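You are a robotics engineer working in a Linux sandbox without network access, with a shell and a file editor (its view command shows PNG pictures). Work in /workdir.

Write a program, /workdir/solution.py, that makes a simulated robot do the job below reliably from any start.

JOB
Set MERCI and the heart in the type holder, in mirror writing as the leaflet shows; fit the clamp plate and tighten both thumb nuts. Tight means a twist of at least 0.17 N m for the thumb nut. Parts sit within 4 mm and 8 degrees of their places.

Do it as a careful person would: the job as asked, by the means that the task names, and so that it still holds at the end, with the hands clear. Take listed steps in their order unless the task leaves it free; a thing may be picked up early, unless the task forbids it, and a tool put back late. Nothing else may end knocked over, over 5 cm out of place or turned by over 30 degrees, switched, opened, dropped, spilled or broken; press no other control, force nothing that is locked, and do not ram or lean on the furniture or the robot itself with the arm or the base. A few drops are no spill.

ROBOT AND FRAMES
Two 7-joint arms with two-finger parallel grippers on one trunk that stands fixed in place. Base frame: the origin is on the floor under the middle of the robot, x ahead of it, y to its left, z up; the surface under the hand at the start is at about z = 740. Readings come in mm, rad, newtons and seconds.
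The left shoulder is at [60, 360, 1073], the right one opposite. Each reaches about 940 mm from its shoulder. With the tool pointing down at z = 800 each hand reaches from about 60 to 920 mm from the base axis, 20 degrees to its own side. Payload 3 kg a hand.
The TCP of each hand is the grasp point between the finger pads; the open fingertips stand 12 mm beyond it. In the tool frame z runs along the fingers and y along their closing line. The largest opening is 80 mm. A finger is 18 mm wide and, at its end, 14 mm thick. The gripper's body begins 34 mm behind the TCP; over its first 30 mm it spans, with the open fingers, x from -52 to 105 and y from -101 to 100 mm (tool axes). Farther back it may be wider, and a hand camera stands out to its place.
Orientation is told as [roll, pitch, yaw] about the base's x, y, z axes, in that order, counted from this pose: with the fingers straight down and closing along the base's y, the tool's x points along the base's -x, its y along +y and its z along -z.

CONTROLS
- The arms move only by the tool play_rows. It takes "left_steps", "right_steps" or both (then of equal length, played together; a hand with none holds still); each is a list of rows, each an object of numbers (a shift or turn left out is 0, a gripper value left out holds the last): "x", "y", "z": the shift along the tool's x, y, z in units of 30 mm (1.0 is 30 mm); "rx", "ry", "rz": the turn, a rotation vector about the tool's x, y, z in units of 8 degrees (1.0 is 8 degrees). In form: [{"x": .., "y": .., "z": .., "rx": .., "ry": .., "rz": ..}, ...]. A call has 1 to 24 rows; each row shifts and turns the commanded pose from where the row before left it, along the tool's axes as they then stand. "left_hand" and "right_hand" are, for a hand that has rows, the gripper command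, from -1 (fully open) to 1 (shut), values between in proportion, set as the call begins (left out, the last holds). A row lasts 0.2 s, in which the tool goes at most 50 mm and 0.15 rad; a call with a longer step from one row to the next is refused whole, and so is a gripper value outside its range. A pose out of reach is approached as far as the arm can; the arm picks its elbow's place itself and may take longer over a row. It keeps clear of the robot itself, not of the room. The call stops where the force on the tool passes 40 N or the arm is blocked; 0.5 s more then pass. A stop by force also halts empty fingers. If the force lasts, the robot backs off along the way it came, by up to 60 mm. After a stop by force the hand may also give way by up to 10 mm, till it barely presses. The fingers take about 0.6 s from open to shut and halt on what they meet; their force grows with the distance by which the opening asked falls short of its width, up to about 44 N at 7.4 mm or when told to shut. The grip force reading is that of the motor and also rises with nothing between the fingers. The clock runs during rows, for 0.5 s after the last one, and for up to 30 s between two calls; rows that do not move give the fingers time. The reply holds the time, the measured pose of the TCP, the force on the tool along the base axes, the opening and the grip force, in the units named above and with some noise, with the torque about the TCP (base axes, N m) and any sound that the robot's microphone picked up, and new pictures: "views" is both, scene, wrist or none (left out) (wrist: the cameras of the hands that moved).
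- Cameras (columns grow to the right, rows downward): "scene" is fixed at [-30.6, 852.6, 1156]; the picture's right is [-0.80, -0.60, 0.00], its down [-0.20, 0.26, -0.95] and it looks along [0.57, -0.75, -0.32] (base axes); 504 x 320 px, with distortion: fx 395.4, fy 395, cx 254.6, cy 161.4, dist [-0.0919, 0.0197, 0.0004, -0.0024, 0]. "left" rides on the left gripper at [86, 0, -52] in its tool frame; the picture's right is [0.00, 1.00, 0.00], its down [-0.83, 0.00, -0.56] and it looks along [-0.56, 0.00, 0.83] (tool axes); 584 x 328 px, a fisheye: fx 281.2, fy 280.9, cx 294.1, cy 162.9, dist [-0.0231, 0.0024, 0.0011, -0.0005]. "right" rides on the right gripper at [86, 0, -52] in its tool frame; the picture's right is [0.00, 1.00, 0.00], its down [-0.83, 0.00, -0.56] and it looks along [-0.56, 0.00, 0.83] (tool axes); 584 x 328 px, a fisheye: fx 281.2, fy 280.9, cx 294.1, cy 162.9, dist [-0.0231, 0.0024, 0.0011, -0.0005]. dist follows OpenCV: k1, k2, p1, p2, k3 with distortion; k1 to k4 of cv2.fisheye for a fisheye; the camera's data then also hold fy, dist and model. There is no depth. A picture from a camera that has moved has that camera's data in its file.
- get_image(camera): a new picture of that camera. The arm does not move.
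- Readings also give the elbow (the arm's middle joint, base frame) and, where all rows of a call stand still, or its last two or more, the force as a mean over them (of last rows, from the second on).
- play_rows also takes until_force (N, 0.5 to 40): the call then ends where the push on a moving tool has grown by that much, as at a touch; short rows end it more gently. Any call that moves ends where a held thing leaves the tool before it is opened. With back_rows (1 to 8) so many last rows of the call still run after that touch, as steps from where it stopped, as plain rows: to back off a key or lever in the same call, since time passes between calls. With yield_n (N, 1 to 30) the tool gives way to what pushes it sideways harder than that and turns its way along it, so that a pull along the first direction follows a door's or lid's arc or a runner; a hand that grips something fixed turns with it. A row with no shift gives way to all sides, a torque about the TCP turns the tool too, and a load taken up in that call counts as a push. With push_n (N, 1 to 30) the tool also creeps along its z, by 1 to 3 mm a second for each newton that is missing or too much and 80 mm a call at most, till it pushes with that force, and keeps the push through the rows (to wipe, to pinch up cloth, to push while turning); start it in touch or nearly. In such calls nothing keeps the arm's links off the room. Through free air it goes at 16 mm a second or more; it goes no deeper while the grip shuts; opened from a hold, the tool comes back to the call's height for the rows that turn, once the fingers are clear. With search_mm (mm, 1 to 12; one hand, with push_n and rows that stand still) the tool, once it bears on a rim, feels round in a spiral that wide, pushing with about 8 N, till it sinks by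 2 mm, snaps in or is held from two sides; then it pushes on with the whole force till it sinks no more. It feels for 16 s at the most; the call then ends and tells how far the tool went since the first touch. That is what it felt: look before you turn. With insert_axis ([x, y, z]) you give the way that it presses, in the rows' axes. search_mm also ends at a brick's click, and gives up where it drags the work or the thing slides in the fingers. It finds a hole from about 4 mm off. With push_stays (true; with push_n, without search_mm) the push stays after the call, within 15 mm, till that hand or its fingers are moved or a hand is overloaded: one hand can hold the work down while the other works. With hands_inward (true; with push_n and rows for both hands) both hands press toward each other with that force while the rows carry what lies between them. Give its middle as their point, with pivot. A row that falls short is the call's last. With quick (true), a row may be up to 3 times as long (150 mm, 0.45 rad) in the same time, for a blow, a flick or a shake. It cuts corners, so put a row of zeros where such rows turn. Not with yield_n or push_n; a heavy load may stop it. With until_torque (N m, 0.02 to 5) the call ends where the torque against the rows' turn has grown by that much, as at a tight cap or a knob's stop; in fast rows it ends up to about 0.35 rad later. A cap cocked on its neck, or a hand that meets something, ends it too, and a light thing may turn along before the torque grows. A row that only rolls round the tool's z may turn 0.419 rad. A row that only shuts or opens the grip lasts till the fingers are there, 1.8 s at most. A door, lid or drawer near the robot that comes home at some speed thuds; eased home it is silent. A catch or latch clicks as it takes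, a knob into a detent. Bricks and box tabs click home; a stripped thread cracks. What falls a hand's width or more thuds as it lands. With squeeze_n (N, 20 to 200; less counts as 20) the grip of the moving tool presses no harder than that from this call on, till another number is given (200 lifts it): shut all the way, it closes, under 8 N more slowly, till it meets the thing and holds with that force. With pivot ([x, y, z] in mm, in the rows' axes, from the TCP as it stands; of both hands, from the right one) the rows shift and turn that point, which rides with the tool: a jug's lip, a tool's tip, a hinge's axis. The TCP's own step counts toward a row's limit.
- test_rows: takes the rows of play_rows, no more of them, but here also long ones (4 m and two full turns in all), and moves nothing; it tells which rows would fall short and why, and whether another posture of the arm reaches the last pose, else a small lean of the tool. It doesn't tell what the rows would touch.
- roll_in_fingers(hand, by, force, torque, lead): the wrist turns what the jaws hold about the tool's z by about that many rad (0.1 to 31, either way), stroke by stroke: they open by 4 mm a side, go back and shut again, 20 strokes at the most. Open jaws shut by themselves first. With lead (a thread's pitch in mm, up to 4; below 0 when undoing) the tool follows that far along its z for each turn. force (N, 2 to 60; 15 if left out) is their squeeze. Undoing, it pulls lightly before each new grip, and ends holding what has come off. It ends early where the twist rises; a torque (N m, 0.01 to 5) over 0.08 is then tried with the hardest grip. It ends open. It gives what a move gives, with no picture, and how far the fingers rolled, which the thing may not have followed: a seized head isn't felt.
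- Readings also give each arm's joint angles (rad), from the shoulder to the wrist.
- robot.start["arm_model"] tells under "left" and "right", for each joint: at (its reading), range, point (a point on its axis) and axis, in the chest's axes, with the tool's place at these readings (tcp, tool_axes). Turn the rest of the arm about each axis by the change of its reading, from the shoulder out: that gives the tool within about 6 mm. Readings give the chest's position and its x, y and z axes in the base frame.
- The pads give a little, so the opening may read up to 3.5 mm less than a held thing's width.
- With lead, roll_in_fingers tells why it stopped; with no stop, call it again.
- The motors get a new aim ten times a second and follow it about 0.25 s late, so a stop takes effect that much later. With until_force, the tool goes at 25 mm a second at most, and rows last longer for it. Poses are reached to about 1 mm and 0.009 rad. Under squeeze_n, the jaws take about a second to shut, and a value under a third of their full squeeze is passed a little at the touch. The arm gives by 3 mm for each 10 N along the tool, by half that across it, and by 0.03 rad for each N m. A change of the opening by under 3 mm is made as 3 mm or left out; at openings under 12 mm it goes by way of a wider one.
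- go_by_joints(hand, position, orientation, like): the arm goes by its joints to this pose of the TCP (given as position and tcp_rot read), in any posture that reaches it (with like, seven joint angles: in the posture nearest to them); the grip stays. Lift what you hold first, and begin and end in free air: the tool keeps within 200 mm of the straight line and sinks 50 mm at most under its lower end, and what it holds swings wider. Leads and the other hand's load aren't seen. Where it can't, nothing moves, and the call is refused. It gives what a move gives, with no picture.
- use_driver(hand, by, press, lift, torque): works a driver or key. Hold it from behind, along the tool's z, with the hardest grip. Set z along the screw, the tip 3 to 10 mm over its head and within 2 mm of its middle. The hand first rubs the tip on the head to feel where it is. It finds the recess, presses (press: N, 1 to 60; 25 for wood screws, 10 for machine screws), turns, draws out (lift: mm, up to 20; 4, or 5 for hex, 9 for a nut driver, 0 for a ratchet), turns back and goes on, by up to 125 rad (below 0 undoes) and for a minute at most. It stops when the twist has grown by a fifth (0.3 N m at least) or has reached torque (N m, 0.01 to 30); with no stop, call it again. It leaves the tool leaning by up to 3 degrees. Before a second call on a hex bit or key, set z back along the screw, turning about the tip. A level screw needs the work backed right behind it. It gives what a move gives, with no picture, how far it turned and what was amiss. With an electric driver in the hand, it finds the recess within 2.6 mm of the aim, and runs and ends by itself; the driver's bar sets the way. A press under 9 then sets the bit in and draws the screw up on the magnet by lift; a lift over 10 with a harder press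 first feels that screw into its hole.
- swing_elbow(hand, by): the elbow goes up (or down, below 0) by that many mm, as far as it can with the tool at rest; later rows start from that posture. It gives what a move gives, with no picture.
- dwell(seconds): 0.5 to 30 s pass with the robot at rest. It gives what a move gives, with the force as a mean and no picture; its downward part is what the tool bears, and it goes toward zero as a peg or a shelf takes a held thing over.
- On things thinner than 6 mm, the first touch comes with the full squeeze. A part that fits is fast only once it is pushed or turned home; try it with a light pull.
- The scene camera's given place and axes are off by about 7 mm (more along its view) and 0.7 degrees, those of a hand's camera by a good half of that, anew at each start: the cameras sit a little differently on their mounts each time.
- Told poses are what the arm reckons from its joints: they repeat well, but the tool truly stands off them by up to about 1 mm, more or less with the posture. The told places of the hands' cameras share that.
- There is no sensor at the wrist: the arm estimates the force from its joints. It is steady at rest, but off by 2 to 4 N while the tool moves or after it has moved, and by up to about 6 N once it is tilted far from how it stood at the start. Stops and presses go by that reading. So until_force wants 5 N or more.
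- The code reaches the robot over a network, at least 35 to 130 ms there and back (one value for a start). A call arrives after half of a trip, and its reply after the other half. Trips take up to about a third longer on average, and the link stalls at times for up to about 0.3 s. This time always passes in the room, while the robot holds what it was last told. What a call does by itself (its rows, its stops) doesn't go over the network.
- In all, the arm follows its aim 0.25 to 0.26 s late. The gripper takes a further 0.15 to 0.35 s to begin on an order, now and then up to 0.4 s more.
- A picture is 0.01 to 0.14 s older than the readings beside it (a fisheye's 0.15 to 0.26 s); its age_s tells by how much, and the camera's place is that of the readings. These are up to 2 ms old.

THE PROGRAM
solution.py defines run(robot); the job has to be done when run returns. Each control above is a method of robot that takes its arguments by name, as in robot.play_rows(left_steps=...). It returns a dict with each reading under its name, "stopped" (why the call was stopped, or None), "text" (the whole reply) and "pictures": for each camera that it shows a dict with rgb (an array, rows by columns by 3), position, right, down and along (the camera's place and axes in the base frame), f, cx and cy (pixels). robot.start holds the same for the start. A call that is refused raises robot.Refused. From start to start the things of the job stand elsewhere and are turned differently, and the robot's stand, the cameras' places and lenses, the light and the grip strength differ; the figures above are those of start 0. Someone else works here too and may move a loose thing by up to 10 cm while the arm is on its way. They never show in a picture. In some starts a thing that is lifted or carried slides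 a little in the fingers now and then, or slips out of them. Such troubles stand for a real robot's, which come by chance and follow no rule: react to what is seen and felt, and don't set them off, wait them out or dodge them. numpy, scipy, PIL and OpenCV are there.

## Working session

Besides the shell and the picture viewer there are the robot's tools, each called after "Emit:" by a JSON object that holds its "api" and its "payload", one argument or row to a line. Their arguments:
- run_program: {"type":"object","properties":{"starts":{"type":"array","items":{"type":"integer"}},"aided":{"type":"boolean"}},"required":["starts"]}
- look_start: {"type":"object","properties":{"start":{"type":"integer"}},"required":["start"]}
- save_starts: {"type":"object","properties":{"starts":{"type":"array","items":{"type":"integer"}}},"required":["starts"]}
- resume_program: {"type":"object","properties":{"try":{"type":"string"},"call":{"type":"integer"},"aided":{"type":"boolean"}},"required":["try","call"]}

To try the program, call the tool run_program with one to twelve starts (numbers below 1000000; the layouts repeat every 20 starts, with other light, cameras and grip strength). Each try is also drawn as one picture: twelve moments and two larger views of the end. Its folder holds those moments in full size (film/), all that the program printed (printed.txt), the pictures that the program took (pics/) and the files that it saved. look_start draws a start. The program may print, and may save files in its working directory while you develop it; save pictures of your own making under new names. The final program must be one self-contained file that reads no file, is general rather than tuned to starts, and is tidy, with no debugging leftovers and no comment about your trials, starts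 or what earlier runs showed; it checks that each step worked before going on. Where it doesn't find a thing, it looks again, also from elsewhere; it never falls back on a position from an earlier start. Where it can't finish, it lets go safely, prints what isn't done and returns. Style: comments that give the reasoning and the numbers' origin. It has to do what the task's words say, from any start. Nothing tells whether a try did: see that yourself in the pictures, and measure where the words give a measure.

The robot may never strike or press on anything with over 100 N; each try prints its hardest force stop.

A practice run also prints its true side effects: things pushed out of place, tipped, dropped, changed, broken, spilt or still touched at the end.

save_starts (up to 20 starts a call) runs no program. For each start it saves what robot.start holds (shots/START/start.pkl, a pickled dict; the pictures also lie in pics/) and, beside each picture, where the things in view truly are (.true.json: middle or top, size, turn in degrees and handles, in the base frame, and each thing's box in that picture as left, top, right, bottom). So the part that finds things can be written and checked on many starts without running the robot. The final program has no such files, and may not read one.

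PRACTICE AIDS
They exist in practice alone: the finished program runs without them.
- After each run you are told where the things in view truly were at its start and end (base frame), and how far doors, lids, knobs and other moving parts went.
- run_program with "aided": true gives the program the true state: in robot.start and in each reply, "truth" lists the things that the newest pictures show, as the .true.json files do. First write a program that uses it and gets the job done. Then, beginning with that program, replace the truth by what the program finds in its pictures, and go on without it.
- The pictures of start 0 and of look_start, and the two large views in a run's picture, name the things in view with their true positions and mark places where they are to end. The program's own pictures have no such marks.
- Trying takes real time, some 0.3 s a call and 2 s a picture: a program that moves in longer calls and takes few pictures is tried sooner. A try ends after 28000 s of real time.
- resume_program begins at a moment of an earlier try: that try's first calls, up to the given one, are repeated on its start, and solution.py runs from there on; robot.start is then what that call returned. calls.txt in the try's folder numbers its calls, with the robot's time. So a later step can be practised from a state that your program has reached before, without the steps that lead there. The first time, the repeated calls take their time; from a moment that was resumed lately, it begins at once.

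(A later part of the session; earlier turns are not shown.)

```bash
cd /workdir; cat build.sh; cat src/debug.py; cat dev/sub.py
```

```text
#!/bin/bash
# build.sh [final]: concatenates the sources; the final build leaves the logging lines out
cd /workdir
if [ "$1" = final ]; then cat src/[0-9]*.py | grep -v -E '^\s*(log|keep)\(' > solution.py
else cat src/[0-9]*.py src/debug.py "$@" > solution.py; fi
python3 -m py_compile solution.py && wc -l solution.py

import pickle, time
K = np.r_[1, 1, 1, 57.3, 57.3, 57.3]
KEPT = []
def yaw_of(pose): return np.degrees(np.arctan2(pose[1, 0], pose[0, 0]))
T0 = time.time()
MAX_TROUBLES = 30
MAX_REAL = 4500
DROP_RATE, MAX_DROPS, DROP_SEED = 0.25, 2, 6
DROP_KINDS, DROP_ROWS = (), (1, 26)
OVER = {}
STOP_AT = None
FAKE = (0, 0)
class Abort(Exception): pass
def fmt(a):
    if isinstance(a, (float, np.floating)): return "%.2f" % a
    if isinstance(a, np.ndarray): return "[" + " ".join("%.1f" % v for v in a.ravel()) + "]"
    return str(a)
def log(*a):
    with open("log.txt", "a") as f: f.write("%4d %5.0f " % (ROBOT.n, ROBOT.t) + " ".join(map(fmt, a)) + "\n")
    if a[0] == "STEP" and STOP_AT and a[1].startswith(STOP_AT): raise Abort
_view_init = View.__init__
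def _init(self, eye, tool, gap, picture):
    _view_init(self, eye, tool, gap, picture)
    self.i, self.truth = ROBOT.pics - 1, ROBOT.last.get("truth")
    self.n, self.side = ROBOT.n, [k for k, p in ROBOT.last["pictures"].items() if p is picture][0]
View.__init__ = _init
def keep(tag, part, views, ref, boxes=()):
    KEPT.append(dict(tag=tag, n=ROBOT.n, kind=part and part.kind, pose=part and part.pose.copy(), ref=ref, boxes=[(b.low, b.high, b.pose) for b in boxes],
                     views=[dict(i=v.i, truth=v.truth, n=v.n, side=v.side, tool=v.tool, gap=v.gap, eye=dict(v.eye.__dict__)) for v in views]))
class Spy:
    pics = 0
    def __init__(self, robot): self.r, self.n, self.t, self.troubles, self.spent = robot, 0, 0, 0, 0
    drops, plan, count = 0, None, 0
    def inject(self, f, name, k):
        """practice only: let go of a carried part at a random row"""
        plan = JOB.carrying
        if not DROP_RATE or plan is None or name != "play_rows" or JOB.stale: return f(**k)
        if plan is not self.plan:
            self.plan = plan
            self.count = int(self.rng.integers(*DROP_ROWS)) if self.rng.random() < DROP_RATE and (not DROP_KINDS or plan.part.kind in DROP_KINDS) and self.drops < MAX_DROPS else 10 ** 6
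        side = plan.arm.side; rows = k[side + "_steps"]
        if "until_force" in k or "push_n" in k: self.count = 10 ** 6
        if self.count > len(rows):
            self.count -= len(rows); return f(**k)
        f(**{side + "_steps": rows[:self.count]}); self.count = 10 ** 6; self.drops += 1
        r = f(**{side + "_steps": [{}], side + "_hand": 1 - (plan.width + 5) / 40})
        log("INJECTED DROP", plan.part.kind, np.array(r[side + "_position"]), "holder frame", apply(inverse(JOB.bench.holder), r[side + "_position"]))
        r = f(**{side + "_steps": [{}], side + "_hand": 1}); self.n += 2
        return dict(r, stopped="injected drop")
    def __getattr__(self, name):
        f = getattr(self.r, name)
        if name in ("start", "Refused"): return f
        def g(**k):
            self.n += 1
            if time.time() - T0 > MAX_REAL: raise Abort
            t0 = time.time(); r = self.inject(f, name, k); self.spent += time.time() - t0
            self.t = r.get("t", self.t) or self.t; self.last = r; self.pics += len(r.get('pictures') or ())
            if name == "test_rows" and "fall short" in r["text"]: log("   test:", list(k)[0][:5], r["text"][:300].replace("\n", " "))
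            if r.get("stopped") and "until_force" not in k: log("   stopped:", name, r["stopped"])
            for l in r['text'].split('\n'):
                if 'sound' in l or 'heard' in l: log('   SOUND', l)
            return r
        return g
_job_init = Job.__init__
def _jinit(self, robot):
    global JOB
    JOB = self; _job_init(self, robot)
Job.__init__ = _jinit
class fake: place, count, mode = None, 0, 0
_oriented, _release = oriented, Job.release
def oriented(pose, views):
    pose = _oriented(pose, views)
    if fake.count < fake.mode and (fake.place is None or np.hypot(*(pose[:2, 3] - fake.place)) < 30):
        fake.place = pose[:2, 3]; log("FAKE FLIP"); return pose @ NUT_FLIP
    return pose
def _rel(self):
    plan = self.carrying
    if plan.part.kind == "nut" and apart(plan.goal, self.bench.holder) > 90: fake.place = plan.goal[:2, 3]; fake.count += 1
    _release(self)
Job.release = _rel
def nut_yaw(arm, way, want):
    if not want: return ""
    r = ROBOT.r.get_image(camera=arm.side); ROBOT.pics += 1; ROBOT.n += 1
    T = r.get("truth") or []
    nuts = [t["yaw"] for t in T if "nut" in t["name"] and np.hypot(*(np.array(t["centre"][:2]) - way[:2])) < 20]
    holder = [t["yaw"] for t in T if "holder" in t["name"]]
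    return "NUT %s holder %s" % (nuts, holder)
_insert, overs = Job.insert, Counter()
def _ins(self, seat, entries):
    """practice only: drop a part over the holder"""
    plan = self.carrying; arm = plan.arm; kind = plan.part.kind if plan.part.kind in ("plate", "nut") else "stamp"
    rate, most, off = OVER.get(kind, (0, 0, 0))
    if overs[kind] < most and ROBOT.rng.random() < rate:
        overs[kind] += 1
        x, y, yaw = ROBOT.rng.uniform(-1, 1, 3) * off
        way = lifted(waypoint(self.bench.holder @ frame((x, y, 0), yaw) @ seat @ plan.grip, plan.place[3]), arm.points, 8)
        arm.go(way, self.obstacles())
        arm.play([{}], **{arm.side + "_hand": 1 - (plan.width + 5) / 40})
        log("INJECTED DROP", plan.part.kind, "over", np.array([x, y, yaw]))
        arm.play([{}], **{arm.side + "_hand": 1})
        raise Trouble("injected drop")
    _insert(self, seat, entries)
Job.insert = _ins
_finish = Job.finish
RECHECK = False
def _fin(self):
    if RECHECK and len(self.tight) == 2:
        for name in NUTS:
            log("RECHECK", name); arm, way = self.straddle(name); log("before", nut_yaw(arm, way, True))
            for _ in range(3): self.stroke(arm, way, FIRM)
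            arm.move([way]); arm.move([raised(way, 35)], 15.0)
    _finish(self)
Job.finish = _fin
_run, _print = run, print
def print(*a):
    _print(*a); log("PRINT", *a)
    ROBOT.troubles += a[0].startswith("Trying")
    if ROBOT.troubles >= MAX_TROUBLES: raise Abort
def run(robot):
    global ROBOT
    ROBOT = Spy(robot)
    ROBOT.rng = np.random.default_rng([DROP_SEED, int(abs(robot.start["left_position"][0]) * 10), int(robot.start["pictures"]["left"]["f"] * 100)])
    fake.mode = int(ROBOT.rng.choice(FAKE))
    try: _run(ROBOT)
    except Abort: _print("ABORTED")
    finally:
        import resource; log("real time", time.time() - T0, "in calls", ROBOT.spent, "MB", resource.getrusage(resource.RUSAGE_SELF).ru_maxrss // 1000)
        pickle.dump(KEPT, open("kept.pkl", "wb"))
def sub(f,a,b,n=1):
    f='/workdir/src/'+f; s=open(f).read(); assert a in s,(f,a); open(f,'w').write(s.replace(a,b,n))
def between(f,a,b,new):
    """replace from the start of a up to the start of b"""
    f='/workdir/src/'+f; s=open(f).read(); i=s.index(a); j=s.index(b,i+1) if b else len(s); open(f,'w').write(s[:i]+new+s[j:])
```

```bash
cd /workdir; sed -n 228,375p src/70_job.py
```

```text
            self.examine(spot)
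        for part in list(bench.loose) if self.misses else ():
            if not complete() and part.kind != "plate":
                self.examine(part.centre)       # what lies right against it makes no spot of its own
        if not complete():
            self.miss("not all stamps and nuts were found")
        for kind in SPARES:
            for part in self.having(kind):
                if tilt_of(part.pose) < 1 and not self.begun:
                    self.homes[kind] = part.pose

    def miss(self, what):
        """Give up for now; the next search will be more thorough."""
        self.misses += 1
        raise Trouble(what)

    def identify(self, spot):
        """The stamp or nut that is most like what lies at a spot, and whether it fits well enough."""
        views, neighbours = self.close_views(spot, 135), self.bench.neighbours(spot)
        if not views:
            return None, False
        elsewhere = [kind for kind in WIDTHS if self.having(kind)]

        def best_near(place, offset=0):
            part = recognise(views, meeting_point(views, place, neighbours) + offset, neighbours, elsewhere)
            return part, part.settle(self.bench.levels(part.centre), neighbours)

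        part, found = best_near(spot)
        plain = found and part.named and tilt_of(part.pose) < 1
        # A thing that leans or fits badly gets two more looks, one that lies gets them at both its ends.
        if not plain and part.likeness > 0.5 and part.centre[2] > TABLE and (part.edges > 0.35 or self.misses):
            axis = part.pose[:3, 2]
            with suppress(OutOfSight):
                for toward in (axis, -axis) if abs(axis[2]) < 0.7 else (None, None):
                    views.append(self.look_at(part.centre, 135, views, toward))
            part, found = best_near(part.centre)
            # Two things that lie close together make one blot, whose middle is that of neither.
            for offset in circle(12, 0)[1::3] if self.misses else ():
                if not found:
                    part, found = best_near(spot, offset)
        log("examine", spot, part.kind, found, part.likeness, part.marked, part.edges, part.centre, yaw_of(part.pose), tilt_of(part.pose))
        keep("examine", part, views, frame(spot), neighbours)
        return part, found

    def examine(self, spot):
        bench = self.bench
        part, found = self.identify(spot)
        if found and distance_from(bench.parts(), part.centre) > 0:
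            bench.loose.append(part)
            bench.sites.append(part.centre)
            bench.spots = [other for other in bench.spots if distance_from(part.boxes(), other) > 6]
        else:
            bench.spots = [other for other in bench.spots if other is not spot]
            if part is None or part.likeness > 0.3:
                bench.clutter.append(spot)

    def in_place(self, name, views):
        """Whether the views show a part at its seat in the holder. If so, it counts as fitted from now on."""
        bench = self.bench
        bench.fitted.pop(name, None)
        seat = bench.holder @ SEATS[name]
        part = Part(name.split()[0], seat, views)
        if name in WORD:
            # In the row only the faces show clearly.
            patches = [Patch(view, part.centre, ()) for view in views]
            score = partial(marking_match, enough=0.2)
            fits = [climb(score, name, seat @ frame((x, 0, 0)), patches, (0.8, 0.4, 0.2), SLIDING)
                    for x in (0, -2, -6, -9)]
            part.marked, _, part.pose = best_of(fits, 1)[0]
            # Right beside the bright steel a letter matches less well, down to 0.6; in a single view it is known.
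            clear = part.named or len(views) == 1 and part.marked > 0.45
        else:
            heights = (0,) if name == "plate" else np.arange(0, NUT_STARTED - NUT_HOME + 1, 2)
            leeway = ON_LEVEL if name == "plate" else np.array([0.3, 0.3, 2, 1e-3, 1e-3, 1e-3])
            part.pose, share = max((align([part.shape], seat @ frame((0, 0, z)), views, leeway, (3, 2), bench.parts())
                                    for z in heights), key=lambda fit: fit[1])
            part.likeness = share
            top = apply(part.pose, circle(7.5, NUT_HEIGHT))
            clear = share > 0.5 if name == "plate" else share > 0.4 and chart(views, top[None], "yellow").mean() > 0.4
        off = step_between(seat, part.pose)
        log("in place", name, part.likeness, part.marked, off * K)
        keep("place", part, views, seat)
        if clear and np.hypot(*off[:2]) < 3.5 and abs(off[5]) < 0.1:
            bench.fitted[name] = part
        elif name in WORD and part.named and abs(off[1]) < 2 and abs(off[5]) < 0.1:
            # It has dropped into the slot short of its seat, and is to be taken from there.
            bench.loose = [other for other in bench.loose if other.kind != name] + [part]
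        return name in bench.fitted

    # -- moving things

    def plan(self, part, goals, **manner):
        """A plan that the robot agrees to, with the arm brought over the part, and the view from there."""
        for _ in range(8):
            plan = best_plan(self.bench, part, goals, self.efforts, **manner)
            if plan is None:
                break
            arm, points = plan.arm, hand_points(plan.opening)
            log("plan", part.kind, manner, arm.side, plan.pick, plan.place, plan.grip[:3, 3])
            self.engage(arm)
            arm.spread(plan.opening)
            start, end = approach(plan.pick, points), approach(plan.place, points)
            across = next(arm.route(start, end, self.obstacles(), points, loaded=True), None)
            path = across and arm.path_to(start, self.obstacles(), [plan.pick, start] + across + [plan.place])
            if path:
                return plan, self.venture(arm, path)
            self.failed += 2 * [(arm, plan.pick)]
        return None, None

    def pick_up(self, plan, view):
        """Take a part after a last look at it, since it may have been moved meanwhile."""
        arm, part, bench = plan.arm, plan.part, self.bench
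        bench.loose.remove(part)
        part.pose = plan.pose
        # A flat view tells distance badly, so then the earlier ones help.
        views = [view] + (part.views if plan.pick[4] < -10 else [])
        free = (1, 1, 0, 0, 0, 0) if part.kind == "nut" else SLIDING
        found = part.refit(views, bench.neighbours(part.centre), free)
        log("last look", part.kind, found, part.likeness, part.marked, part.edges, step_between(plan.pose, part.pose) * K)
        keep("last", part, views, plan.pose)
        if not found or apart(part.pose, plan.pose) > 4:
            raise Trouble(f"the {part.kind} is not where it was")
        self.failed.append((arm, plan.pick))
        plan.pick = waypoint(part.pose @ plan.grip, plan.pick[3])
        arm.move([approach(plan.pick, arm.points)])
        # The wandering force estimate alone can end a press, so it takes two stops to tell of a touch.
        if all(arm.press(plan.pick, 3.0, 8.0) > 2.5 for _ in range(2)):
            log("bump", arm.where - plan.pick, arm.reading("ft_force"))
            bench.bumps.append(np.r_[plan.pick[:2], apply(arm.pose, arm.points)[:, 2].min()])
            raise Trouble(f"the fingers did not get down to the {part.kind}")
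        arm.spread(0, squeeze_n=200)
        log("grip", arm.gap, plan.width, arm.where - plan.pick)
        if part.hidden and plan.width == WIDTHS[part.kind]:
            # The fingers tell its width better than its outline did; the pads give by half a millimetre.
            part.kind = min(WIDTHS, key=lambda kind: abs(WIDTHS[kind] - 0.5 - arm.gap) + 2 * len(self.having(kind)))
            plan.width = WIDTHS[part.kind]
        if abs(arm.gap - plan.width) > 2.5:
            arm.spread(plan.opening)
            raise Trouble(f"the fingers did not get the {part.kind}")
        # The pads centre and square the part; along them it stays where it was.
        off = (inverse(plan.grip) @ inverse(part.pose) @ arm.pose)[:3, 3]
        plan.grip = plan.grip @ frame(off * (1, 0, 1))
        arm.load = part.shape.at(inverse(plan.grip))
        self.carrying, self.begun, self.fruitless, bench.bumps = plan, True, 0, []
        arm.move([approach(plan.pick, arm.points)], 15.0)
        self.check_hold(arm.rise(2, look=True))

    def check_hold(self, view):
```

```bash
cd /workdir; cat src/50_bench.py; cat src/30_things.py; grep -n "def chart" -A25 src/*_*.py | head -60
```

```text
# ----------------------------------------------------------------------------- the table

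BOARD = TABLE + 6                                       # the top of the type board and of the plate's rest

# From the +x end of the slot, every letter's top toward the handle: that is the leaflet's mirror writing.
WORD = ("M", "E", "R", "C", "I", "heart")
SPARES = [kind for kind in WIDTHS if kind not in WORD]
NUTS = ("nut 1", "nut 2")
# A nut slides 4 mm over the stud's tip and then runs down a thread of 1 mm pitch to the plate.
NUT_STARTED, NUT_HOME, PITCH = STUD_TIP - 4, RIM + PLATE_THICKNESS, 1.0
# More of the plate's edges than this show only where it truly is.
PLAINLY = 0.75


def seats():
    """Where each part is to end in the holder. The letters stand close; the heart has the 3.5 mm that are left over."""
    places, end = {}, SLOT_LENGTH / 2
    for name in WORD[:-1]:
        places[name] = (end - WIDTHS[name] / 2, 0, SLOT_FLOOR)
        end -= WIDTHS[name]
    places[WORD[-1]] = ((end - SLOT_LENGTH / 2) / 2, 0, SLOT_FLOOR)
    places["plate"] = (0, 0, RIM)
    places.update(zip(NUTS, [(x, 0, NUT_HOME) for x in (STUD_X, -STUD_X)]))
    return {name: frame(place) for name, place in places.items()}


SEATS = seats()


def doubtful(views, points):
    """How many points may lie inside something: they show in the views, but never against the table or over a board."""
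    seen, free = np.zeros((2, len(points)), bool)
    for view in views if len(points) else ():
        here, pixels = view.sees(points), view.project(points)
        seen |= here
        table, wood = (sample(view.looks[material], pixels) for material in ("table", "wood"))
        free |= here & (table + wood * (points[:, 2] > BOARD + 0.5) > 0.5)
    return int(np.sum(seen & ~free))


class Bench:
    """What is known of the table and of the things on it."""

    def __init__(self, views):
        self.first_views = views
        self.views = views          # the latest survey
        self.holder = None
        self.ribs = []
        self.fitted = {}            # the parts in the holder, by the names of their seats
        self.loose = []             # the other parts that have been recognised
        self.spots = []             # places with something of brass that has not been looked at closely
        self.clutter = []           # and those where it was neither a stamp nor a nut
        self.sites = []             # and all those where it was one
        self.bumps = []             # where and how high the fingertips met something on their way down
        points = grid((120, 600), (-500, 500), TABLE)
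        self.front = points[0, np.argmax(np.median(chart(views, points, "table"), 0) > 0), 0]
        # The table is 700 mm deep. A wall stands behind it, and reels 60 mm high along its last 130 mm.
        self.fixtures = [Box((self.front + depth, 1500), (-1500, 1500), (0, top))
                         for depth, top in ((-10, TABLE), (555, TABLE + 70), (680, 2000))]
        self.leaflets = []
        for score, pose in match(views, grid((self.front + 250, self.front + 560), (-1150, 1150), TABLE),
                                 LEAFLET_PATTERN, np.arange(-130, -49, 2.5)):
            if score > 0.5 and all(apart(pose, other) > 400 for other in self.leaflets):
                self.leaflets.append(align([LEAFLET], pose, views, ON_LEVEL)[0])

    def furniture(self, leaflet_margin=14.0):
        """The table first, then what stands on it for good. A leaflet's place is known to about 3 mm."""
        return self.fixtures + [box for pose in self.leaflets for box in LEAFLET.at(pose, leaflet_margin)]

    def area(self, z):
        return grid((self.front - 20, self.front + 600), (-800, 800), z)

    @property
    def known(self):
        return [*self.fitted.values(), *self.loose]

    def move_holder(self, pose):
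        for part in self.fitted.values():
            part.pose = pose @ inverse(self.holder) @ part.pose
        self.holder = pose

    def parts(self, but=None, grown=0.0):
        return [box for part in self.known if part is not but for box in part.boxes(grown)]

    def levels(self, place):
        """The heights that a stamp or nut may rest on at a place."""
        on_holder = HEAD.at(self.holder).distance(np.r_[place[:2], TABLE + 1]) < 0
        return TABLE + np.array([SLOT_FLOOR, RIM, NUT_HOME]) if on_holder else np.array([TABLE, BOARD])

    def neighbours(self, place, but=None):
        """The boxes of known things that can show right beside a place; one is the dark beyond the table's edge."""
        boxes = self.parts(but, 0.8) + [box.at(self.holder, 1.0) for box in HANDLE] + [HEAD.at(self.holder)]
        boxes.append(Steel((-1000, self.front + 5), (-1500, 1500), (0, TABLE - 1)))
        return [box for box in boxes if box.distance(place) < 80]

    def obstacles(self, but=None, margin=2.0, leaflet_margin=14.0):
        boxes = self.furniture(leaflet_margin)
        if self.holder is None:
            return boxes
        boxes += [Box((-16, 16), (-16, 16), (0, 36), frame((*spot[:2], TABLE))) for spot in self.spots + self.clutter]
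        return boxes + self.ribs + HOLDER.at(self.holder, margin) + self.parts(but, margin) + [
            # The work places to either side hold things up to 140 mm high, 730 mm or more from the holder.
            Box((0, 1500), y + self.holder[1, 3], (0, TABLE + 160)) for y in np.array([(-2000, -680), (680, 2000)])]

    def fit_holder(self, views, plated, hidden, shift=0):
        """The holder's pose in close views, and the share of its edges that show there."""
        hidden = self.parts(self.fitted.get("plate")) + list(hidden)
        # The plate's edges run right beside the holder's, so both are fitted together.
        plate = PLATE.moved(SEATS["plate"])
        shapes, start = [HOLDER] + plated * [plate], self.holder @ frame((shift, 0, 0))
        # A wide search finds a holder that was pushed aside, but it can be led astray by the edges of a shadow.
        wide = align(shapes, start, views, ON_LEVEL, (12, 8, 5, 3, 2), hidden)
        narrow = align(shapes, start, views, ON_LEVEL, (4, 3, 2), hidden)
        pose, share = wide if wide[1] > narrow[1] + 0.02 else narrow
        if plated:
            # The plate has some play across the row.
            across = ON_LEVEL * (0.003, 1, 1, 1, 1, 1)
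            pose, _ = align([HOLDER], pose, views, across, (3, 2), hidden + plate.at(pose, 0.8))
        return pose, share

    def holder_places(self):
        """Where the holder may be: (score, pose), the likeliest first. It is before the robot, and moves little."""
        points = grid((self.front, self.front + 560), (-420, 420), TABLE + 16)
        places = [(score + 0.2 * (self.holder is not None and apart(pose, self.holder) < 130), pose)
                  for score, pose in match(self.views, points, HOLDER_PATTERN, range(0, 360, 5))]
        return best_of(places, 3)

    def plate_places(self):
        """Where the plate may be, the likeliest first: on its rest, on the table or on top of the stamps."""
        places = []
        for z in (RIB_TOP, 0, SLOT_FLOOR + LETTER_TOP):
            found = match(self.views, self.area(TABLE + z + PLATE_THICKNESS), PLATE_PATTERN, range(0, 180, 5))
            places += [(score, frame((0, 0, z)) @ pose) for score, pose in found[:2]]
        return [pose for _, pose in best_of(places, 4)]

    def fit_plate(self, views, pose):
        """The plate as it lies in close views of a place, or None. A dropped one may lean or hang on something."""
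        neighbours, fits = self.neighbours(pose[:3, 3]), []
        others = [(frame((0, 0, TABLE + z - pose[2, 3])) @ pose, y, roll)
                  for z, y, roll in itertools.product((10, 24, 38), (0, -10, 10), (0, -40, 40))]
        for start, y, roll in [(pose, 0, 0)] + others:
            plate = Part("plate", start @ frame((0, y, 0), roll=roll), views)
            plate.refit(views, neighbours)
            plate.refit(views, neighbours, ALL)
            sunk = -distance_from(neighbours, apply(plate.pose, PLATE.points)).min()
            if max(sunk, TABLE - plate.bottom) < 4:
                fits.append((plate.likeness, plate))
                if plate.likeness > PLAINLY:
                    break
        for _, plate in best_of(fits, 1):
            flat = Part("plate", rested("plate", plate.pose), views)
            flat.settle((TABLE, BOARD, TABLE + RIB_TOP), neighbours)
            # Its tilt is told to about 2 degrees: it is taken to lean only where that is more or fits clearly better.
            return plate if plate.likeness + 0.04 * tilt_of(plate.pose) > flat.likeness + 0.2 else flat

    def find_spots(self):
        """Forget the parts that the survey no longer shows in their place, and list the other small yellow things."""
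        self.loose = [part for part in self.loose
                      if part.kind == "plate" or chart(self.views, part.centre[None, None], "part")[0, 0] > 0]
        head, known = HEAD.at(self.holder), [box.at(self.holder) for box in HANDLE]
        known += [box for part in self.known if part.kind != "plate" for box in part.boxes()]
        radius = np.linalg.norm(grid((-27, 28), (-27, 28), 0), axis=-1)
        disc, ring = radius < 7, (radius > 20) & (radius < 28)
        kernel = (disc / disc.sum() - ring / ring.sum()).astype(np.float32) / 2
        self.spots, self.clutter = [], []
        # The lower plane cuts whatever lies on the table or on a board, the upper one what lies on the holder.
        for z, reach in ((TABLE + 10, 620), (TABLE + 27, 15)):
            points = self.area(z)
            yellow = chart(self.views, points, "yellow")
            yellow[distance_from(known, points) < 8] = -1
            for at in peaks(cv2.filter2D(yellow, -1, kernel, borderType=cv2.BORDER_REPLICATE), 0.4, 12):
                place = points[at]
                if 0 < head.distance(place) < reach and distance_from(self.furniture(8)[1:], place) > -4 \
                        and all(np.hypot(*(place - spot)[:2]) > 17 for spot in self.spots):
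                    self.spots.append(place)
        self.spots.sort(key=lambda spot: np.linalg.norm(spot - self.holder[:3, 3]))

    def free_places(self, part):
        """Places on the bare table with room for a part and the hand, some way apart, near the holder first."""
        points = self.area(TABLE)
        things = self.obstacles(part, leaflet_margin=60)[1:]
        bare = (chart(self.views, points, "table") > 0.3) & (distance_from(things, points + 10 * UP) > 0)
        room = CELL * cv2.distanceTransform(np.pad(bare, 1).astype(np.uint8), cv2.DIST_L2, 5)[1:-1, 1:-1]
        spare = room - (90 if part.kind == "plate" else 42)
        score = np.minimum(spare, 33) - 0.1 * np.linalg.norm(points - self.holder[:3, 3], axis=-1) - 1000 * (spare < 0)
        places = []
        while len(places) < 10 and score.max() > -500:
            places.append(points[np.unravel_index(np.argmax(score), score.shape)])
            score[np.linalg.norm(points - places[-1], axis=-1) < 70] = -1000
        return places


# ----------------------------------------------------------------------------- the things

# All sizes were measured in close pictures and by touch. Every frame has its origin in the thing's underside.


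class Steel(Box):
    """A piece that can't be taken for a stamp, except where it is as black as a stamp's face."""


# The holder: x runs along the slot, y toward the handle.
SLOT_LENGTH, SLOT_FLOOR, RIM, STUD_X, STUD_TIP = 96.0, 12.0, 19.5, 68.5, 35.0
HEAD = Steel((-86, 86), (-23.75, 23.75), (0, RIM))      # its body as a whole
HANDLE = [Box((-4, 4), (23, 55), (6, 14)), Box((-10, 10), (50, 126), (0, 20))]
HOLDER = Shape([Box((-86, 86), (-23.75, 23.75), (0, SLOT_FLOOR)), *HANDLE]
               + [Box((-86, 86), y, (0, RIM)) for y in ((-23.75, -12.9), (12.9, 23.75))]
               + [Box(x, (-23.75, 23.75), (0, RIM)) for x in ((-86, -48.1), (48.1, 86))]
               + [Box((x - 3, x + 3), (-3, 3), (RIM, STUD_TIP)) for x in (-STUD_X, STUD_X)],
               [rectangle(86, 23.75, RIM), rectangle(48.1, 12.9, RIM)]
               + [[(x, -23.75, 0), (x, 23.75, 0)] for x in (-86, 86)]
               + [circle(2.6, STUD_TIP, x) for x in (-STUD_X, STUD_X)])
ROW = Box((-50, 50), (-14, 14), (SLOT_FLOOR, 41))       # round the slot and the stamps in it
HOLDER_PATTERN = {
    "other": ([(-86, 86, -23, 23)], [(-86, 86, 27, 42), (-86, 86, -42, -27), (-110, -89, -30, 30), (89, 110, -30, 30)]),
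    "brown": ([(-7, 7, 58, 120)], [(-26, -14, 58, 120), (14, 26, 58, 120)])}

PLATE_THICKNESS, RIB_TOP = 5.0, 14.0
PLATE = Shape([Steel((-84, 84), y, (0, PLATE_THICKNESS)) for y in ((10, 20), (-20, -10))]
              + [Steel(x, (-20, 20), (0, PLATE_THICKNESS)) for x in ((-84, -48.5), (48.5, 84))],
              [line for z in (0, PLATE_THICKNESS) for line in (rectangle(84, 20, z), rectangle(48.5, 10, z)[::-1])],
              dark=True)
RIBS = Box((-60, 60), (-32, 32), (-RIB_TOP, -1))     # round the two that carry it on its rest
# The plate is black, but grey where it mirrors a lamp.
PLATE_PATTERN = dict.fromkeys(("dark", "grey"), (
    [(-84, 84, 10, 20), (-84, 84, -20, -10), (-84, -49, -10, 10), (49, 84, -10, 10)],
    [(-44, 44, -6, 6), (-84, 84, 25, 33), (-84, 84, -33, -25), (-100, -88, -20, 20), (88, 100, -20, 20)]))

# A leaflet is an A3 sheet that leans back on a stand; its frame lies in the middle of its lower edge.
SHEET = frame(roll=63.2)
LEAFLET = Shape([Box((-210, 210), (0, 297), (-130, 0), SHEET)],
                [apply(SHEET, [(-210, 200, 0), (-210, 0, 0), (210, 0, 0), (210, 200, 0)])], 8.0)
LEAFLET_PATTERN = {"paper": ([(-210, 210, 3, 24)], [(-210, 210, -20, -3), (-240, -214, 0, 24), (214, 240, 0, 24)])}


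def pads(gap):
    """The edges of the black finger pads that the hand's own camera sees, in tool axes."""
    lines = []
    for side in (1, -1):
        for line in ([(8.8, 9.4, -3.5), (8.8, 9.3, 9)], [(8.8, 8, 9.9), (8.8, 2.5, 9.8)],
                     [(-9.2, 2.5, -4.9), (-9.2, 8, -4.9)]):
            lines.append([(x, side * (gap / 2 + y), z) for x, y, z in line][::side])
    return Shape([], lines, 1.0, dark=True)


def calibrate(eye, views):
    """Correct a camera's mount by the finger pads in its views, and tell what share of their edges fits.

    This ties the camera to the true fingers, which is what counts for gripping and fitting. It takes two
    different openings to tell the pads' distance from how much blur widens them.
    """
    best, best_mount = 0.0, eye.told
    # The told mount is off by up to 9 mm, which is 25 px at the pads: so the fit may need another beginning.
    for shift in sorted(itertools.product((-10, -5, 0, 5, 10), repeat=3), key=np.linalg.norm):
        eye.mount = eye.told @ frame(shift)
        for reach in (14, 10, 7, 5, 4, 3, 2, 2):
            # The turn, up to 0.6 degrees, is freed once the pads are near; they don't show that about the closing line.
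            leeway = np.r_[5, 5, 5, 1e-5, [0.004 if reach < 6 else 1e-5] * 2, 0.5]
            found = [Edges(pads(view.gap), view.tool, view, reach, on_hand=True) for view in views]
            terms = [(np.c_[e.by_mount, np.ones(e.count)], e, 0.6 * reach) for e in found]
            eye.mount = eye.mount @ nudge(solve(terms, np.r_[step_between(eye.told, eye.mount), 0], leeway))
        if agreement(found) > best:
            best, best_mount = agreement(found), eye.mount
        if best > 0.95:
            break
    eye.mount = best_mount
    return best
src/25_fit.py:138:def chart(views, points, material):
src/25_fit.py-139-    """A map of where the views show a material, from 1 (all do) to -1 (none does). Steep views count most."""
src/25_fit.py-140-    total, weights = 0, 1e-4
src/25_fit.py-141-    for view in views:
src/25_fit.py-142-        weight = view.sees(points) * unit(view.origin - points)[..., 2] ** 4
src/25_fit.py-143-        total, weights = total + weight * (2 * sample(view.looks[material], view.project(points)) - 1), weights + weight
src/25_fit.py-144-    return (total / weights).astype(np.float32)
src/25_fit.py-145-
src/25_fit.py-146-
src/25_fit.py-147-def peaks(score, least, spacing):
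src/25_fit.py-148-    """Indices of the local maxima of a map that reach a least value, the highest first."""
src/25_fit.py-149-    tops = (score == cv2.dilate(score, np.ones((2 * int(spacing / CELL) + 1,) * 2))) & (score > least)
src/25_fit.py-150-    return sorted(zip(*np.nonzero(tops)), key=lambda index: -score[index])
src/25_fit.py-151-
src/25_fit.py-152-
src/25_fit.py-153-def match(views, points, pattern, yaws):
src/25_fit.py-154-    """Places (score, pose) where a flat pattern fits, the best first.
src/25_fit.py-155-
src/25_fit.py-156-    The pattern lists, for each material, rectangles (x0, x1, y0, y1) that should show it and ones that
src/25_fit.py-157-    should not. A score of 1 means that all do so.
src/25_fit.py-158-    """
src/25_fit.py-159-    charts = {material: chart(views, points, material) for material in pattern}
src/25_fit.py-160-    radius = max(np.hypot(max(-r[0], r[1]), max(-r[2], r[3])) for both in pattern.values() for rs in both for r in rs)
src/25_fit.py-161-    radius -= radius % CELL
src/25_fit.py-162-    around = grid((-radius, radius + 1), (-radius, radius + 1), 0)
src/25_fit.py-163-    best, best_yaw = np.full(points.shape[:2], -1.0), np.zeros(points.shape[:2])
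```

```bash
cd /workdir; cat src/20_camera.py; cat src/35_parts.py
```

```text
# ----------------------------------------------------------------------------- cameras and pictures

def ramp(values, low, high):
    """0 at low, 1 at high and straight in between."""
    return np.clip((values - low) / (high - low), 0, 1)


def sample(image, pixels):
    """Bilinear look-up for an array of pixel positions."""
    flat = pixels.reshape(-1, pixels.shape[-2], 2).astype(np.float32)
    values = cv2.remap(image, flat, None, cv2.INTER_LINEAR, borderMode=cv2.BORDER_REPLICATE)
    return values.reshape(pixels.shape[:-1] + image.shape[2:])


class Eye:
    """A hand's fisheye camera. Its told mount is several mm off and is corrected by calibrate()."""

    def __init__(self, tool, picture):
        camera = np.eye(4)
        axes = np.array([picture[name] for name in ("right", "down", "along")]).T
        camera[:3, :3] = Rotation.from_matrix(axes).as_matrix()
        camera[:3, 3] = picture["position"]
        self.told = inverse(tool) @ camera
        self.mount = self.told.copy()
        self.focal = np.array([picture["f"], picture["fy"]])
        self.centre = np.array([picture["cx"], picture["cy"]])
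        self.dist = list(picture["dist"])
        self.size = np.array(picture["rgb"].shape[1::-1])

    def stretch(self, angle):
        k, square = self.dist, angle * angle
        return 1 + square * (k[0] + square * (k[1] + square * (k[2] + square * k[3])))

    def pixels(self, points):
        """Where points given in the camera's axes show."""
        off_axis = np.hypot(points[..., 0], points[..., 1]) + 1e-9
        angle = np.arctan2(off_axis, points[..., 2])
        return points[..., :2] * (angle * self.stretch(angle) / off_axis)[..., None] * self.focal + self.centre

    def rays(self, pixels):
        flat = (pixels - self.centre) / self.focal
        angle = radius = np.linalg.norm(flat, axis=-1, keepdims=True) + 1e-9
        for _ in range(4):
            angle = radius / self.stretch(angle)
        return np.concatenate([flat * np.sin(angle) / radius, np.cos(angle)], -1)

    def shows(self, pixels):
        # The corners of the picture are black beyond about 295 px from its centre.
        inside = ((pixels > 2) & (pixels < self.size - 3)).all(-1)
        return inside & (np.linalg.norm(pixels - self.centre, axis=-1) < 285)


def recent(method):
    """A property that is stored for the views used last only, since those of all views would fill the memory."""
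    return property(lru_cache(14)(method))


class View:
    """One picture with the pose that it was taken from.

    Exposure and colour cast differ between cameras, so colours are told relative to the green table,
    which fills a third or more of every picture: red and blue are the logs of those channels over green,
    light is the log of the brightness. In these terms steel and paper are at red 0.2, blue 0.05 to 0.12,
    the pale boards at 0.3, -0.1, brass at 0.2 to 0.5, below -0.6, and the handle at 0.5, -0.9.
    """

    def __init__(self, eye, tool, gap, picture):
        self.eye, self.tool, self.gap, self.rgb = eye, tool, gap, picture["rgb"]
        self.in_front = [box.at(tool, 1.0) for box in finger_boxes(gap)]
        light, red, blue = self.logs()
        green = (red < -0.08) & (blue > -0.45) & (blue < 0.1) & (light > np.log(60))
        if green.mean() < 0.02:
            green = light > 0
        self.neutral = [np.median(values[green]) for values in (light, red, blue)]
        self.level = float(np.median(self.rgb[..., 1][green])) + 1

    def logs(self):
        red, green, blue = cv2.split(np.log(cv2.GaussianBlur(self.rgb.astype(np.float32), (0, 0), 0.7) + 10))
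        return green, red - green, blue - green

    @property
    def camera(self):
        return self.tool @ self.eye.mount

    @property
    def origin(self):
        return self.camera[:3, 3]

    def project(self, points):
        return self.eye.pixels(apply(inverse(self.camera), points))

    def sees(self, points, others=()):
        """Which points lie in the picture, hidden neither by the hand nor by other boxes."""
        seen = self.eye.shows(self.project(points))
        for box in self.in_front + list(others):
            seen &= ~box.hides(self.origin, points)
        return seen

    @recent
    def tones(self):
        """Brightness and two colour differences. They are linear in the picture, so blur moves no edge."""
        mix = np.array([[0.3, 0.6, 0.1], [2, -2, 0], [0, -1, 1]], np.float32)
        return cv2.GaussianBlur(self.rgb.astype(np.float32), (0, 0), 0.6) @ mix.T / self.level

    @recent
    def looks(self):
        """How much each pixel looks like each material, from 0 to 1."""
        light, red, blue = (values - neutral for values, neutral in zip(self.logs(), self.neutral))
        dark = ramp(light, -0.7, -1.1)
        table = ramp(red, 0.12, 0.05) * ramp(blue, -0.5, -0.3) * ramp(light, -1.5, -1.2)
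        # Brass, and the cream of the letters at blue -0.3. In shadow the boards come near that, too.
        yellow = ramp(blue + 0.3 * ramp(light, -0.1, -1.1), -0.15, -0.22) * (1 - table)
        part = np.maximum(yellow, dark ** 2 * (1 - table))
        wood = ramp(red, 0.2, 0.26) * ramp(blue, 0.02, -0.03) * (1 - part)
        grey = ramp(red, 0.06, 0.12) * ramp(blue, -0.08, -0.01)
        return {"dark": dark, "table": table, "yellow": yellow, "part": part, "wood": wood, "grey": grey,
                "other": (1 - table) * (1 - wood),
                "paper": grey * ramp(blue, 0.24, 0.17) * ramp(light, -0.9, -0.6),
                "brown": ramp(blue, -0.3, -0.5) * ramp(red, 0.3, 0.4)}


# ----------------------------------------------------------------------------- stamps and nuts

# A stamp's x runs across its letter and y up the letter. It stands on a foot 24 mm deep; its body is 18 mm deep.
WIDTHS = {"M": 19.0, "E": 12.0, "R": 14.0, "C": 15.5, "I": 11.0, "heart": 21.0, "A": 18.0, "L": 10.0}
FOOT, FACE, LETTER_TOP = 8.0, 27.5, 29.0
NUT_RADIUS, NUT_HEIGHT = 12.0, 11.0
NUT_FLIP = frame((0, 0, NUT_HEIGHT), roll=180)

# The middle lines of the strokes, 2.5 mm wide, as they show on the faces: mirrored.
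STROKES = {
    "M": [[(-7.2, -6.4), (-7.2, 6.4), (0, -2.4), (7.2, 6.4), (7.2, -6.4)]],
    "E": [[(-4, 6.4), (4, 6.4), (4, -6.4), (-4, -6.4)], [(4, 0), (-2.6, 0)]],
    "R": [[(4.7, -6.4), (4.7, 6.4), (-1.5, 6.4), (-3.7, 5.2), (-4.5, 2.8), (-3.7, 0.6), (-1.5, -0.5), (4.7, -0.5)],
          [(-0.5, -0.5), (-4.7, -6.4)]],
    "C": [[(6 * np.cos(a) - 0.4, 6.4 * np.sin(a)) for a in np.radians(range(-140, 141, 20))]],
    "I": [[(0, -6.4), (0, 6.4)], [(-2.7, 6.4), (2.7, 6.4)], [(-2.7, -6.4), (2.7, -6.4)]],
    "heart": [[(side * x, y) for x, y in ((0, -5.6), (5.8, 0.3), (7, 2.7), (6.2, 5.3), (4, 6.4), (2.2, 5.7), (0, 3.2))]
              for side in (1, -1)],
    "A": [[(-6.7, -6.4), (0, 6.4), (6.7, -6.4)], [(-4, -2), (4, -2)]],
    "L": [[(2.2, 6.4), (2.2, -6.4), (-2.8, -6.4)]],
}


def stamp_shape(half):
    foot, ledge, waist, face = (rectangle(half, *size) for size in ((12, 0), (12, FOOT), (9, FOOT), (9, FACE)))
    return Shape([Box((-half, half), (-12, 12), (0, FOOT)), Box((-half, half), (-9, 9), (FOOT, FACE))],
                 [foot, ledge, face, *zip(foot[1:], ledge[1:]), *zip(waist[1:], face[1:])], 1.5)


SHAPES = {kind: stamp_shape(width / 2) for kind, width in WIDTHS.items()}
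NUT_RIMS = [circle(NUT_RADIUS, 0), circle(NUT_RADIUS, NUT_HEIGHT)]
SHAPES["nut"] = Shape([Box((-11.5, 11.5), (-4.8, 4.8), (0, NUT_HEIGHT), frame(yaw=yaw)) for yaw in (0, 45, 90, 135)],
                      NUT_RIMS + [circle(3, NUT_HEIGHT), circle(3.6, 0)], 1.2, hulls=[np.vstack(NUT_RIMS)])
SHAPES["plate"] = PLATE


def marking(kind):
    """Points on a thing's top and how bright each should be: a cream letter on black, or a nut's dark hole."""
    scale, half = 10, 12
    canvas = np.zeros((2 * half * scale,) * 2, np.uint8)
    x, y = np.indices(canvas.shape)[::-1] / scale - half
    if kind == "nut":
        canvas[np.hypot(x, y) > 3] = 255
        inside, z = np.hypot(x, y) < 7, NUT_HEIGHT
    else:
        lines = [np.int32(np.round(scale * (np.array(line) + half))) for line in STROKES[kind]]
        cv2.polylines(canvas, lines, False, 255, int(2.5 * scale))
        if kind == "heart":
            cv2.fillPoly(canvas, lines, 255)
        inside, z = (np.abs(x) < WIDTHS[kind] / 2 - 0.4) & (np.abs(y) < 8.6), LETTER_TOP - 0.6
    chosen = inside & (np.indices(canvas.shape) % 6 == 0).all(0)
    bright = cv2.GaussianBlur(canvas, (0, 0), 0.5 * scale) / 255
    return np.c_[x[chosen], y[chosen], np.full(chosen.sum(), z)], bright[chosen]


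MARKINGS = {kind: marking(kind) for kind in [*WIDTHS, "nut"]}


class Patch:
    """The piece of a view round a place, to compare stamps and nuts with. Known neighbours count neither way."""

    def __init__(self, view, place, neighbours):
        self.view, self.origin, self.to_camera = view, view.origin, inverse(view.camera)
        self.scale = view.eye.focal[0] / np.linalg.norm(place - view.origin)
        half = int(34 * self.scale)
        self.corner = np.round(view.project(place)) - half
        self.pixels = self.corner + np.indices((2 * half + 1,) * 2).T
        behind = apply(view.camera, 1000 * view.eye.rays(self.pixels))
        self.shown = sample(view.looks["part"], self.pixels)
        self.face = np.dstack([sample(view.tones, self.pixels)[..., 0], view.sees(behind)]).astype(np.float32)
        # Brass that glares is bleached, so what is overexposed tells nothing either.
        glare = (sample(view.rgb[..., 0], self.pixels) > 248) & (self.shown < 0.9)
        self.seen = view.sees(behind) & ~glare
        black = self.shown > sample(view.looks["yellow"], self.pixels) + 0.2
        for box in neighbours:
            self.seen &= ~(box.hides(view.origin, behind) & (black if isinstance(box, Steel) else True))
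        self.gain = ((2 * self.shown - 1) * self.seen).astype(np.float32)

    def project(self, pose, points):
        return self.view.eye.pixels(apply(self.to_camera @ pose, points)) - self.corner

    def middle(self, place):
        """The middle of the blot nearest to a place."""
        pixel = self.view.project(place)
        for _ in range(6):
            weights = self.shown * self.seen * (np.linalg.norm(self.pixels - pixel, axis=-1) < 19 * self.scale) + 1e-6
            pixel = np.tensordot(weights, self.pixels, 2) / weights.sum()
        return pixel

    def outline(self, kind, pose):
        mask = np.zeros(self.gain.shape, np.uint8)
        shape = SHAPES[kind]
        # Blur widens a blot by about 3 %.
        for corners in self.project(pose, shape.middle + 1.03 * (shape.hulls - shape.middle)):
            cv2.fillConvexPoly(mask, cv2.convexHull(np.int32(16 * corners)), 1, cv2.LINE_4, 4)
        return mask

    def covered(self, kind, pose):
        """What an outline covers of the blot, less what it covers of the background; a part shows about 500 mm2."""
        return float(np.vdot(self.gain, self.outline(kind, pose))) / self.scale ** 2 / 500

    def likeness(self, kind, pose):
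        """Shared over joint area of an outline and of the blot in and just round it."""
        inside = self.outline(kind, pose)
        near = cv2.dilate(inside, np.ones((int(8 * self.scale) | 1,) * 2))
        return np.sum(self.shown * self.seen * inside) / (np.sum(np.maximum(self.shown, inside) * self.seen * near) + 1)

    def marked(self, kind, pose):
        """Correlation of a thing's marking with what shows there, and how squarely the camera sees that."""
        if kind == "nut" and apply(inverse(pose), self.origin)[2] < 0:
            pose = pose @ NUT_FLIP
        facing = ramp(unit(self.origin - apply(pose, (0, 0, FACE / 2))) @ pose[:3, 2], 0.5, 0.7)
        points, bright = MARKINGS[kind]
        shown, weights = sample(self.face, self.project(pose, points)).T
        if not facing or weights.mean() < 0.5:
            return 0.0, 0.0
        a, b = (values - values @ weights / weights.sum() for values in (shown, bright))
        return (a * b) @ weights / np.sqrt((a * a) @ weights * ((b * b) @ weights) + 1e-9), facing


def marking_match(kind, pose, patches, enough=1.0):
    """The mean over the views; it is marked down unless they see the top squarely enough, taken together."""
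    values, weights = np.array([patch.marked(kind, pose) for patch in patches]).T
    return values @ weights / max(enough, weights.sum())


def coverage(kind, pose, patches):
    return sum(patch.covered(kind, pose) for patch in patches) / len(patches)


def merit(kind, pose, patches):
    """Outline and marking together. The square keeps chance matches of a marking, up to 0.4, from counting much."""
    marked = marking_match(kind, pose, patches)
    return coverage(kind, pose, patches) + 0.5 * marked * abs(marked)


def edge_share(kind, pose, views, neighbours):
    """The share of a thing's edges that show in the views; each view is allowed a millimetre of error."""
    solid = [box for box in neighbours if not isinstance(box, Steel)]
    return np.mean([align([SHAPES[kind]], pose, [view], ANYHOW / 12, (3, 2), solid)[1] for view in views])


# Which shifts and turns are free, along and about x, y and z.
ALL, SLIDING, LEVEL = (1, 1, 1, 1, 1, 1), (1, 1, 0, 0, 0, 1), (1, 1, 1, 0, 0, 1)


def climb(score, kind, pose, patches, sizes, free=ALL, axes=np.eye(4)):
    """Shift and turn a thing along the free ones of some axes, in steps of the given sizes, while its score grows."""
    best = score(kind, pose, patches)
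    own = np.kron(np.eye(2), axes[:3, :3].T @ pose[:3, :3])
    # It turns about its middle or about its top; the latter keeps a marking that fits in place.
    middle = SHAPES[kind].middle
    for size in sizes:
        moves = [frame(pivot) @ nudge(sign * step) @ frame(-pivot)
                 for step in np.diag([size] * 3 + [size / 14] * 3)[np.array(free, bool)] @ own for sign in (1, -1)
                 for pivot in ([middle, 2 * middle] if step[3:].any() else [middle])]
        for _ in range(8):
            before = best
            for move in moves:
                value = score(kind, pose @ move, patches)
                if value > best:
                    best, pose = value, pose @ move
            if best - before < 1e-3:
                break
    return best, kind, pose


def rested(kind, pose):
    """The nearest pose, with the same middle, in which a thing can rest on level ground."""
    # On its front or back a stamp is tilted by 8 degrees, since its foot stands out.
    sides = circle(1, 0) if kind == "nut" else [(1, 0, 0), (-1, 0, 0), (0, 0.99, -0.14), (0, -0.99, -0.14)]
    up = max(np.vstack([UP, -UP, sides]) @ pose[:3, :3].T, key=lambda way: way[2])
    middle = apply(pose, SHAPES[kind].middle)
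    turn = unit(np.cross(up, UP)) * np.arccos(min(1, up[2] / np.linalg.norm(up)))
    return frame(middle) @ nudge(np.r_[0, 0, 0, turn]) @ frame(-middle) @ pose


def resting(kind, turn):
    """A turned thing, shifted so that it touches the origin's level with its middle over the origin."""
    part = Part(kind, turn)
    return frame((*-part.centre[:2], -part.bottom)) @ turn


class Part:
    """A loose thing with its pose and the close views that it was found in."""

    def __init__(self, kind, pose, views=()):
        self.kind, self.pose, self.views = kind, pose, list(views)
        self.likeness = self.marked = self.edges = 0.0

    @property
    def shape(self):
        return SHAPES[self.kind]

    @property
    def centre(self):
        return apply(self.pose, self.shape.middle)

    @property
    def bottom(self):
        return apply(self.pose, self.shape.hulls)[..., 2].min()

    @property
    def named(self):
        """Whether its kind is certain. The outline of a stamp that hides its face tells only about how wide it is."""
        # One that stands and has been seen from all sides is known even where the views disagree by a millimetre.
        seen_round = len(self.views) > 2 and tilt_of(self.pose) < 1
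        return self.kind not in WIDTHS or self.marked > (0.45 if seen_round else 0.65)

    @property
    def hidden(self):
        """Whether it is a stamp that has to be stood up before its letter can be read."""
        return not self.named and tilt_of(self.pose) > 30

    def boxes(self, grown=0.0):
        return self.shape.at(self.pose, grown)

    def refit(self, views, neighbours, free=SLIDING, axes=np.eye(4)):
        """Correct the pose along the free axes, and tell whether the views show the thing there."""
        if self.kind == "plate":
            leeway = np.where(free, ANYHOW, 1e-5)
            self.pose, self.likeness = align([PLATE], self.pose, views, leeway, (14, 9, 5, 3, 2), neighbours)
            # Against the holder's dark steel it loses up to half of its edges.
            touching = distance_from(neighbours, apply(self.pose, PLATE.points)).min() < 10
            return self.likeness > (0.33 if touching else 0.6)
        patches = [Patch(view, self.centre, neighbours) for view in views]
        _, _, self.pose = climb(merit, self.kind, self.pose, patches, (1.6, 0.8, 0.4, 0.2), free, axes)
        self.likeness = min(patch.likeness(self.kind, self.pose) for patch in patches)
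        self.marked = marking_match(self.kind, self.pose, patches)
        self.edges = edge_share(self.kind, self.pose, views, neighbours)
        return self.edges + self.likeness + 0.3 * max(0, self.marked) > 1.15

    def settle(self, levels, neighbours):
        """Put a thing that is nearly on one of the levels exactly on it; two views tell height only to 2 mm.

        Tells whether it is a part at all: these show 0.65 or more of their edges, flowers and beads under 0.45.
        """
        lift = min(np.array(levels) - self.bottom, key=abs)
        self.pose = frame((0, 0, lift if abs(lift) < 3.1 else 0)) @ self.pose
        return self.refit(self.views, neighbours) and self.edges > 0.5 and self.bottom > TABLE - 1


def meeting_point(views, place, neighbours):
    """The point nearest to the rays through the middle of the blot at a place."""
    normal, side = 0.01 * np.eye(3), 0.01 * place
    for view in views:
        ray = view.camera[:3, :3] @ view.eye.rays(Patch(view, place, neighbours).middle(place))
        across = np.eye(3) - np.outer(ray, ray)
        normal, side = normal + across, side + across @ view.origin
    x, y, z = np.linalg.solve(normal, side)
    return np.array([x, y, np.clip(z, TABLE + 5, TABLE + 55)])


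def best_of(entries, count):
    return sorted(entries, key=lambda entry: -entry[0])[:count]


def hole_radius(pose, view):
    """The radius of the hole in a nut's face: that of a circle fitted to the strongest edges round its axis."""
    ways, radii = circle(1, 0)[1:], np.arange(1.0, 6.01, 0.1)
    rows, middle = np.c_[ways[:, :2], np.ones(len(ways))], np.array([0, 0, NUT_HEIGHT])
    for _ in range(3):
        tones = sample(view.tones, view.project(apply(pose, middle + ways[:, None] * radii[:, None])))
        edges = radii[3:-3][np.argmax(np.linalg.norm(tones[:, 6:] - tones[:, :-6], axis=-1), 1)]
        x, y, radius = least_squares(lambda fit: rows @ fit - edges, (0, 0, np.median(edges)),
                                     loss="cauchy", f_scale=0.3).x
        middle += (x, y, 0)
    return radius


def oriented(pose, views):
    """A nut's pose with z out of its top. It takes the thread only one way up, and its hole tells which.

    That shows a radius of 2.9 mm in the top and of 3.6 mm in the underside.
    """
    def top_shows(face):
        facing = [view for view in views if unit(apply(inverse(face), view.origin))[2] > 0.5]
        return sum(3.25 - hole_radius(face, view) for view in facing) + 0.01 * face[2, 2]

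    return max(pose, pose @ NUT_FLIP, key=top_shows)


def recognise(views, centre, neighbours, elsewhere):
    """The stamp or nut with about a given centre that best explains two or more close views.

    A narrow, a middling and a wide stamp are tried on their foot, side, front and face and leaning, and a nut
    flat and on its rim, each at every turn. Into the outlines that fit best go all letters, both ways round.
    A kind that is known to be elsewhere has to fit far better than the others.
    """
    patches = [Patch(view, centre, neighbours) for view in views]

    def turned(kinds, rest, yaws):
        poses = [(kind, frame(centre, yaw) @ rest @ frame(-SHAPES[kind].middle)) for kind in kinds for yaw in yaws]
        return best_of([(coverage(kind, pose, patches), kind, pose) for kind, pose in poses], 1)[0][1:]

    rests = [(frame(roll=angle), 180) for angle in (0, 180)]
    rests += [(frame(pitch=angle), 360) for angle in (45, 90)] + [(frame(roll=angle), 360) for angle in (50, 98)]
    outlines = [climb(coverage, *turned(("I", "C", "heart"), rest, range(first, first + 90, 15)), patches, (1.6, 0.8))
                for rest, period in rests for first in range(0, period, 90)]
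    fits = [climb(merit, *turned(["nut"], frame(roll=angle), range(0, 360, 15)), patches, (1.6, 0.8))
            for angle in (0, 40, 90)]
    for _, _, pose in best_of(outlines, 5):
        fits += [climb(merit, kind, pose @ frame(yaw=yaw), patches, (1.0,), LEVEL, pose)
                 for kind in WIDTHS for yaw in (0, 180)]
    # Where the face is hardly seen, the edges have to tell the width: so the best fit of every kind stays in, too.
    fits = best_of(fits, len(fits))
    kinds = [kind for _, kind, _ in fits]
    fits = [climb(merit, kind, pose, patches, (1.6, 0.8, 0.4))
            for rank, (_, kind, pose) in enumerate(fits) if rank < 7 or kind not in kinds[:rank]]
    flat = [climb(merit, kind, rested(kind, pose), patches, (1.6, 0.8, 0.4), LEVEL) for _, kind, pose in fits]

    def credit(kind, pose):
        solid = [box for box in neighbours if not isinstance(box, Steel)]
        points = apply(pose, SHAPES[kind].points)
        overlap = max(0, -2 - min(distance_from(solid, points).min(), points[:, 2].min() - TABLE))
        return 0.5 * edge_share(kind, pose, views, neighbours) - 0.05 * overlap - 0.2 * (kind in elsewhere)

    # Most things rest flat; one is taken to lean only where that fits clearly better, and not through anything else.
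    _, kind, pose = best_of([(value - doubt + credit(kind, pose), kind, pose)
                             for doubt, entries in ((0, flat), (0.08, fits)) for value, kind, pose in entries], 1)[0]
    return Part(kind, oriented(pose, views) if kind == "nut" else pose, views)
```

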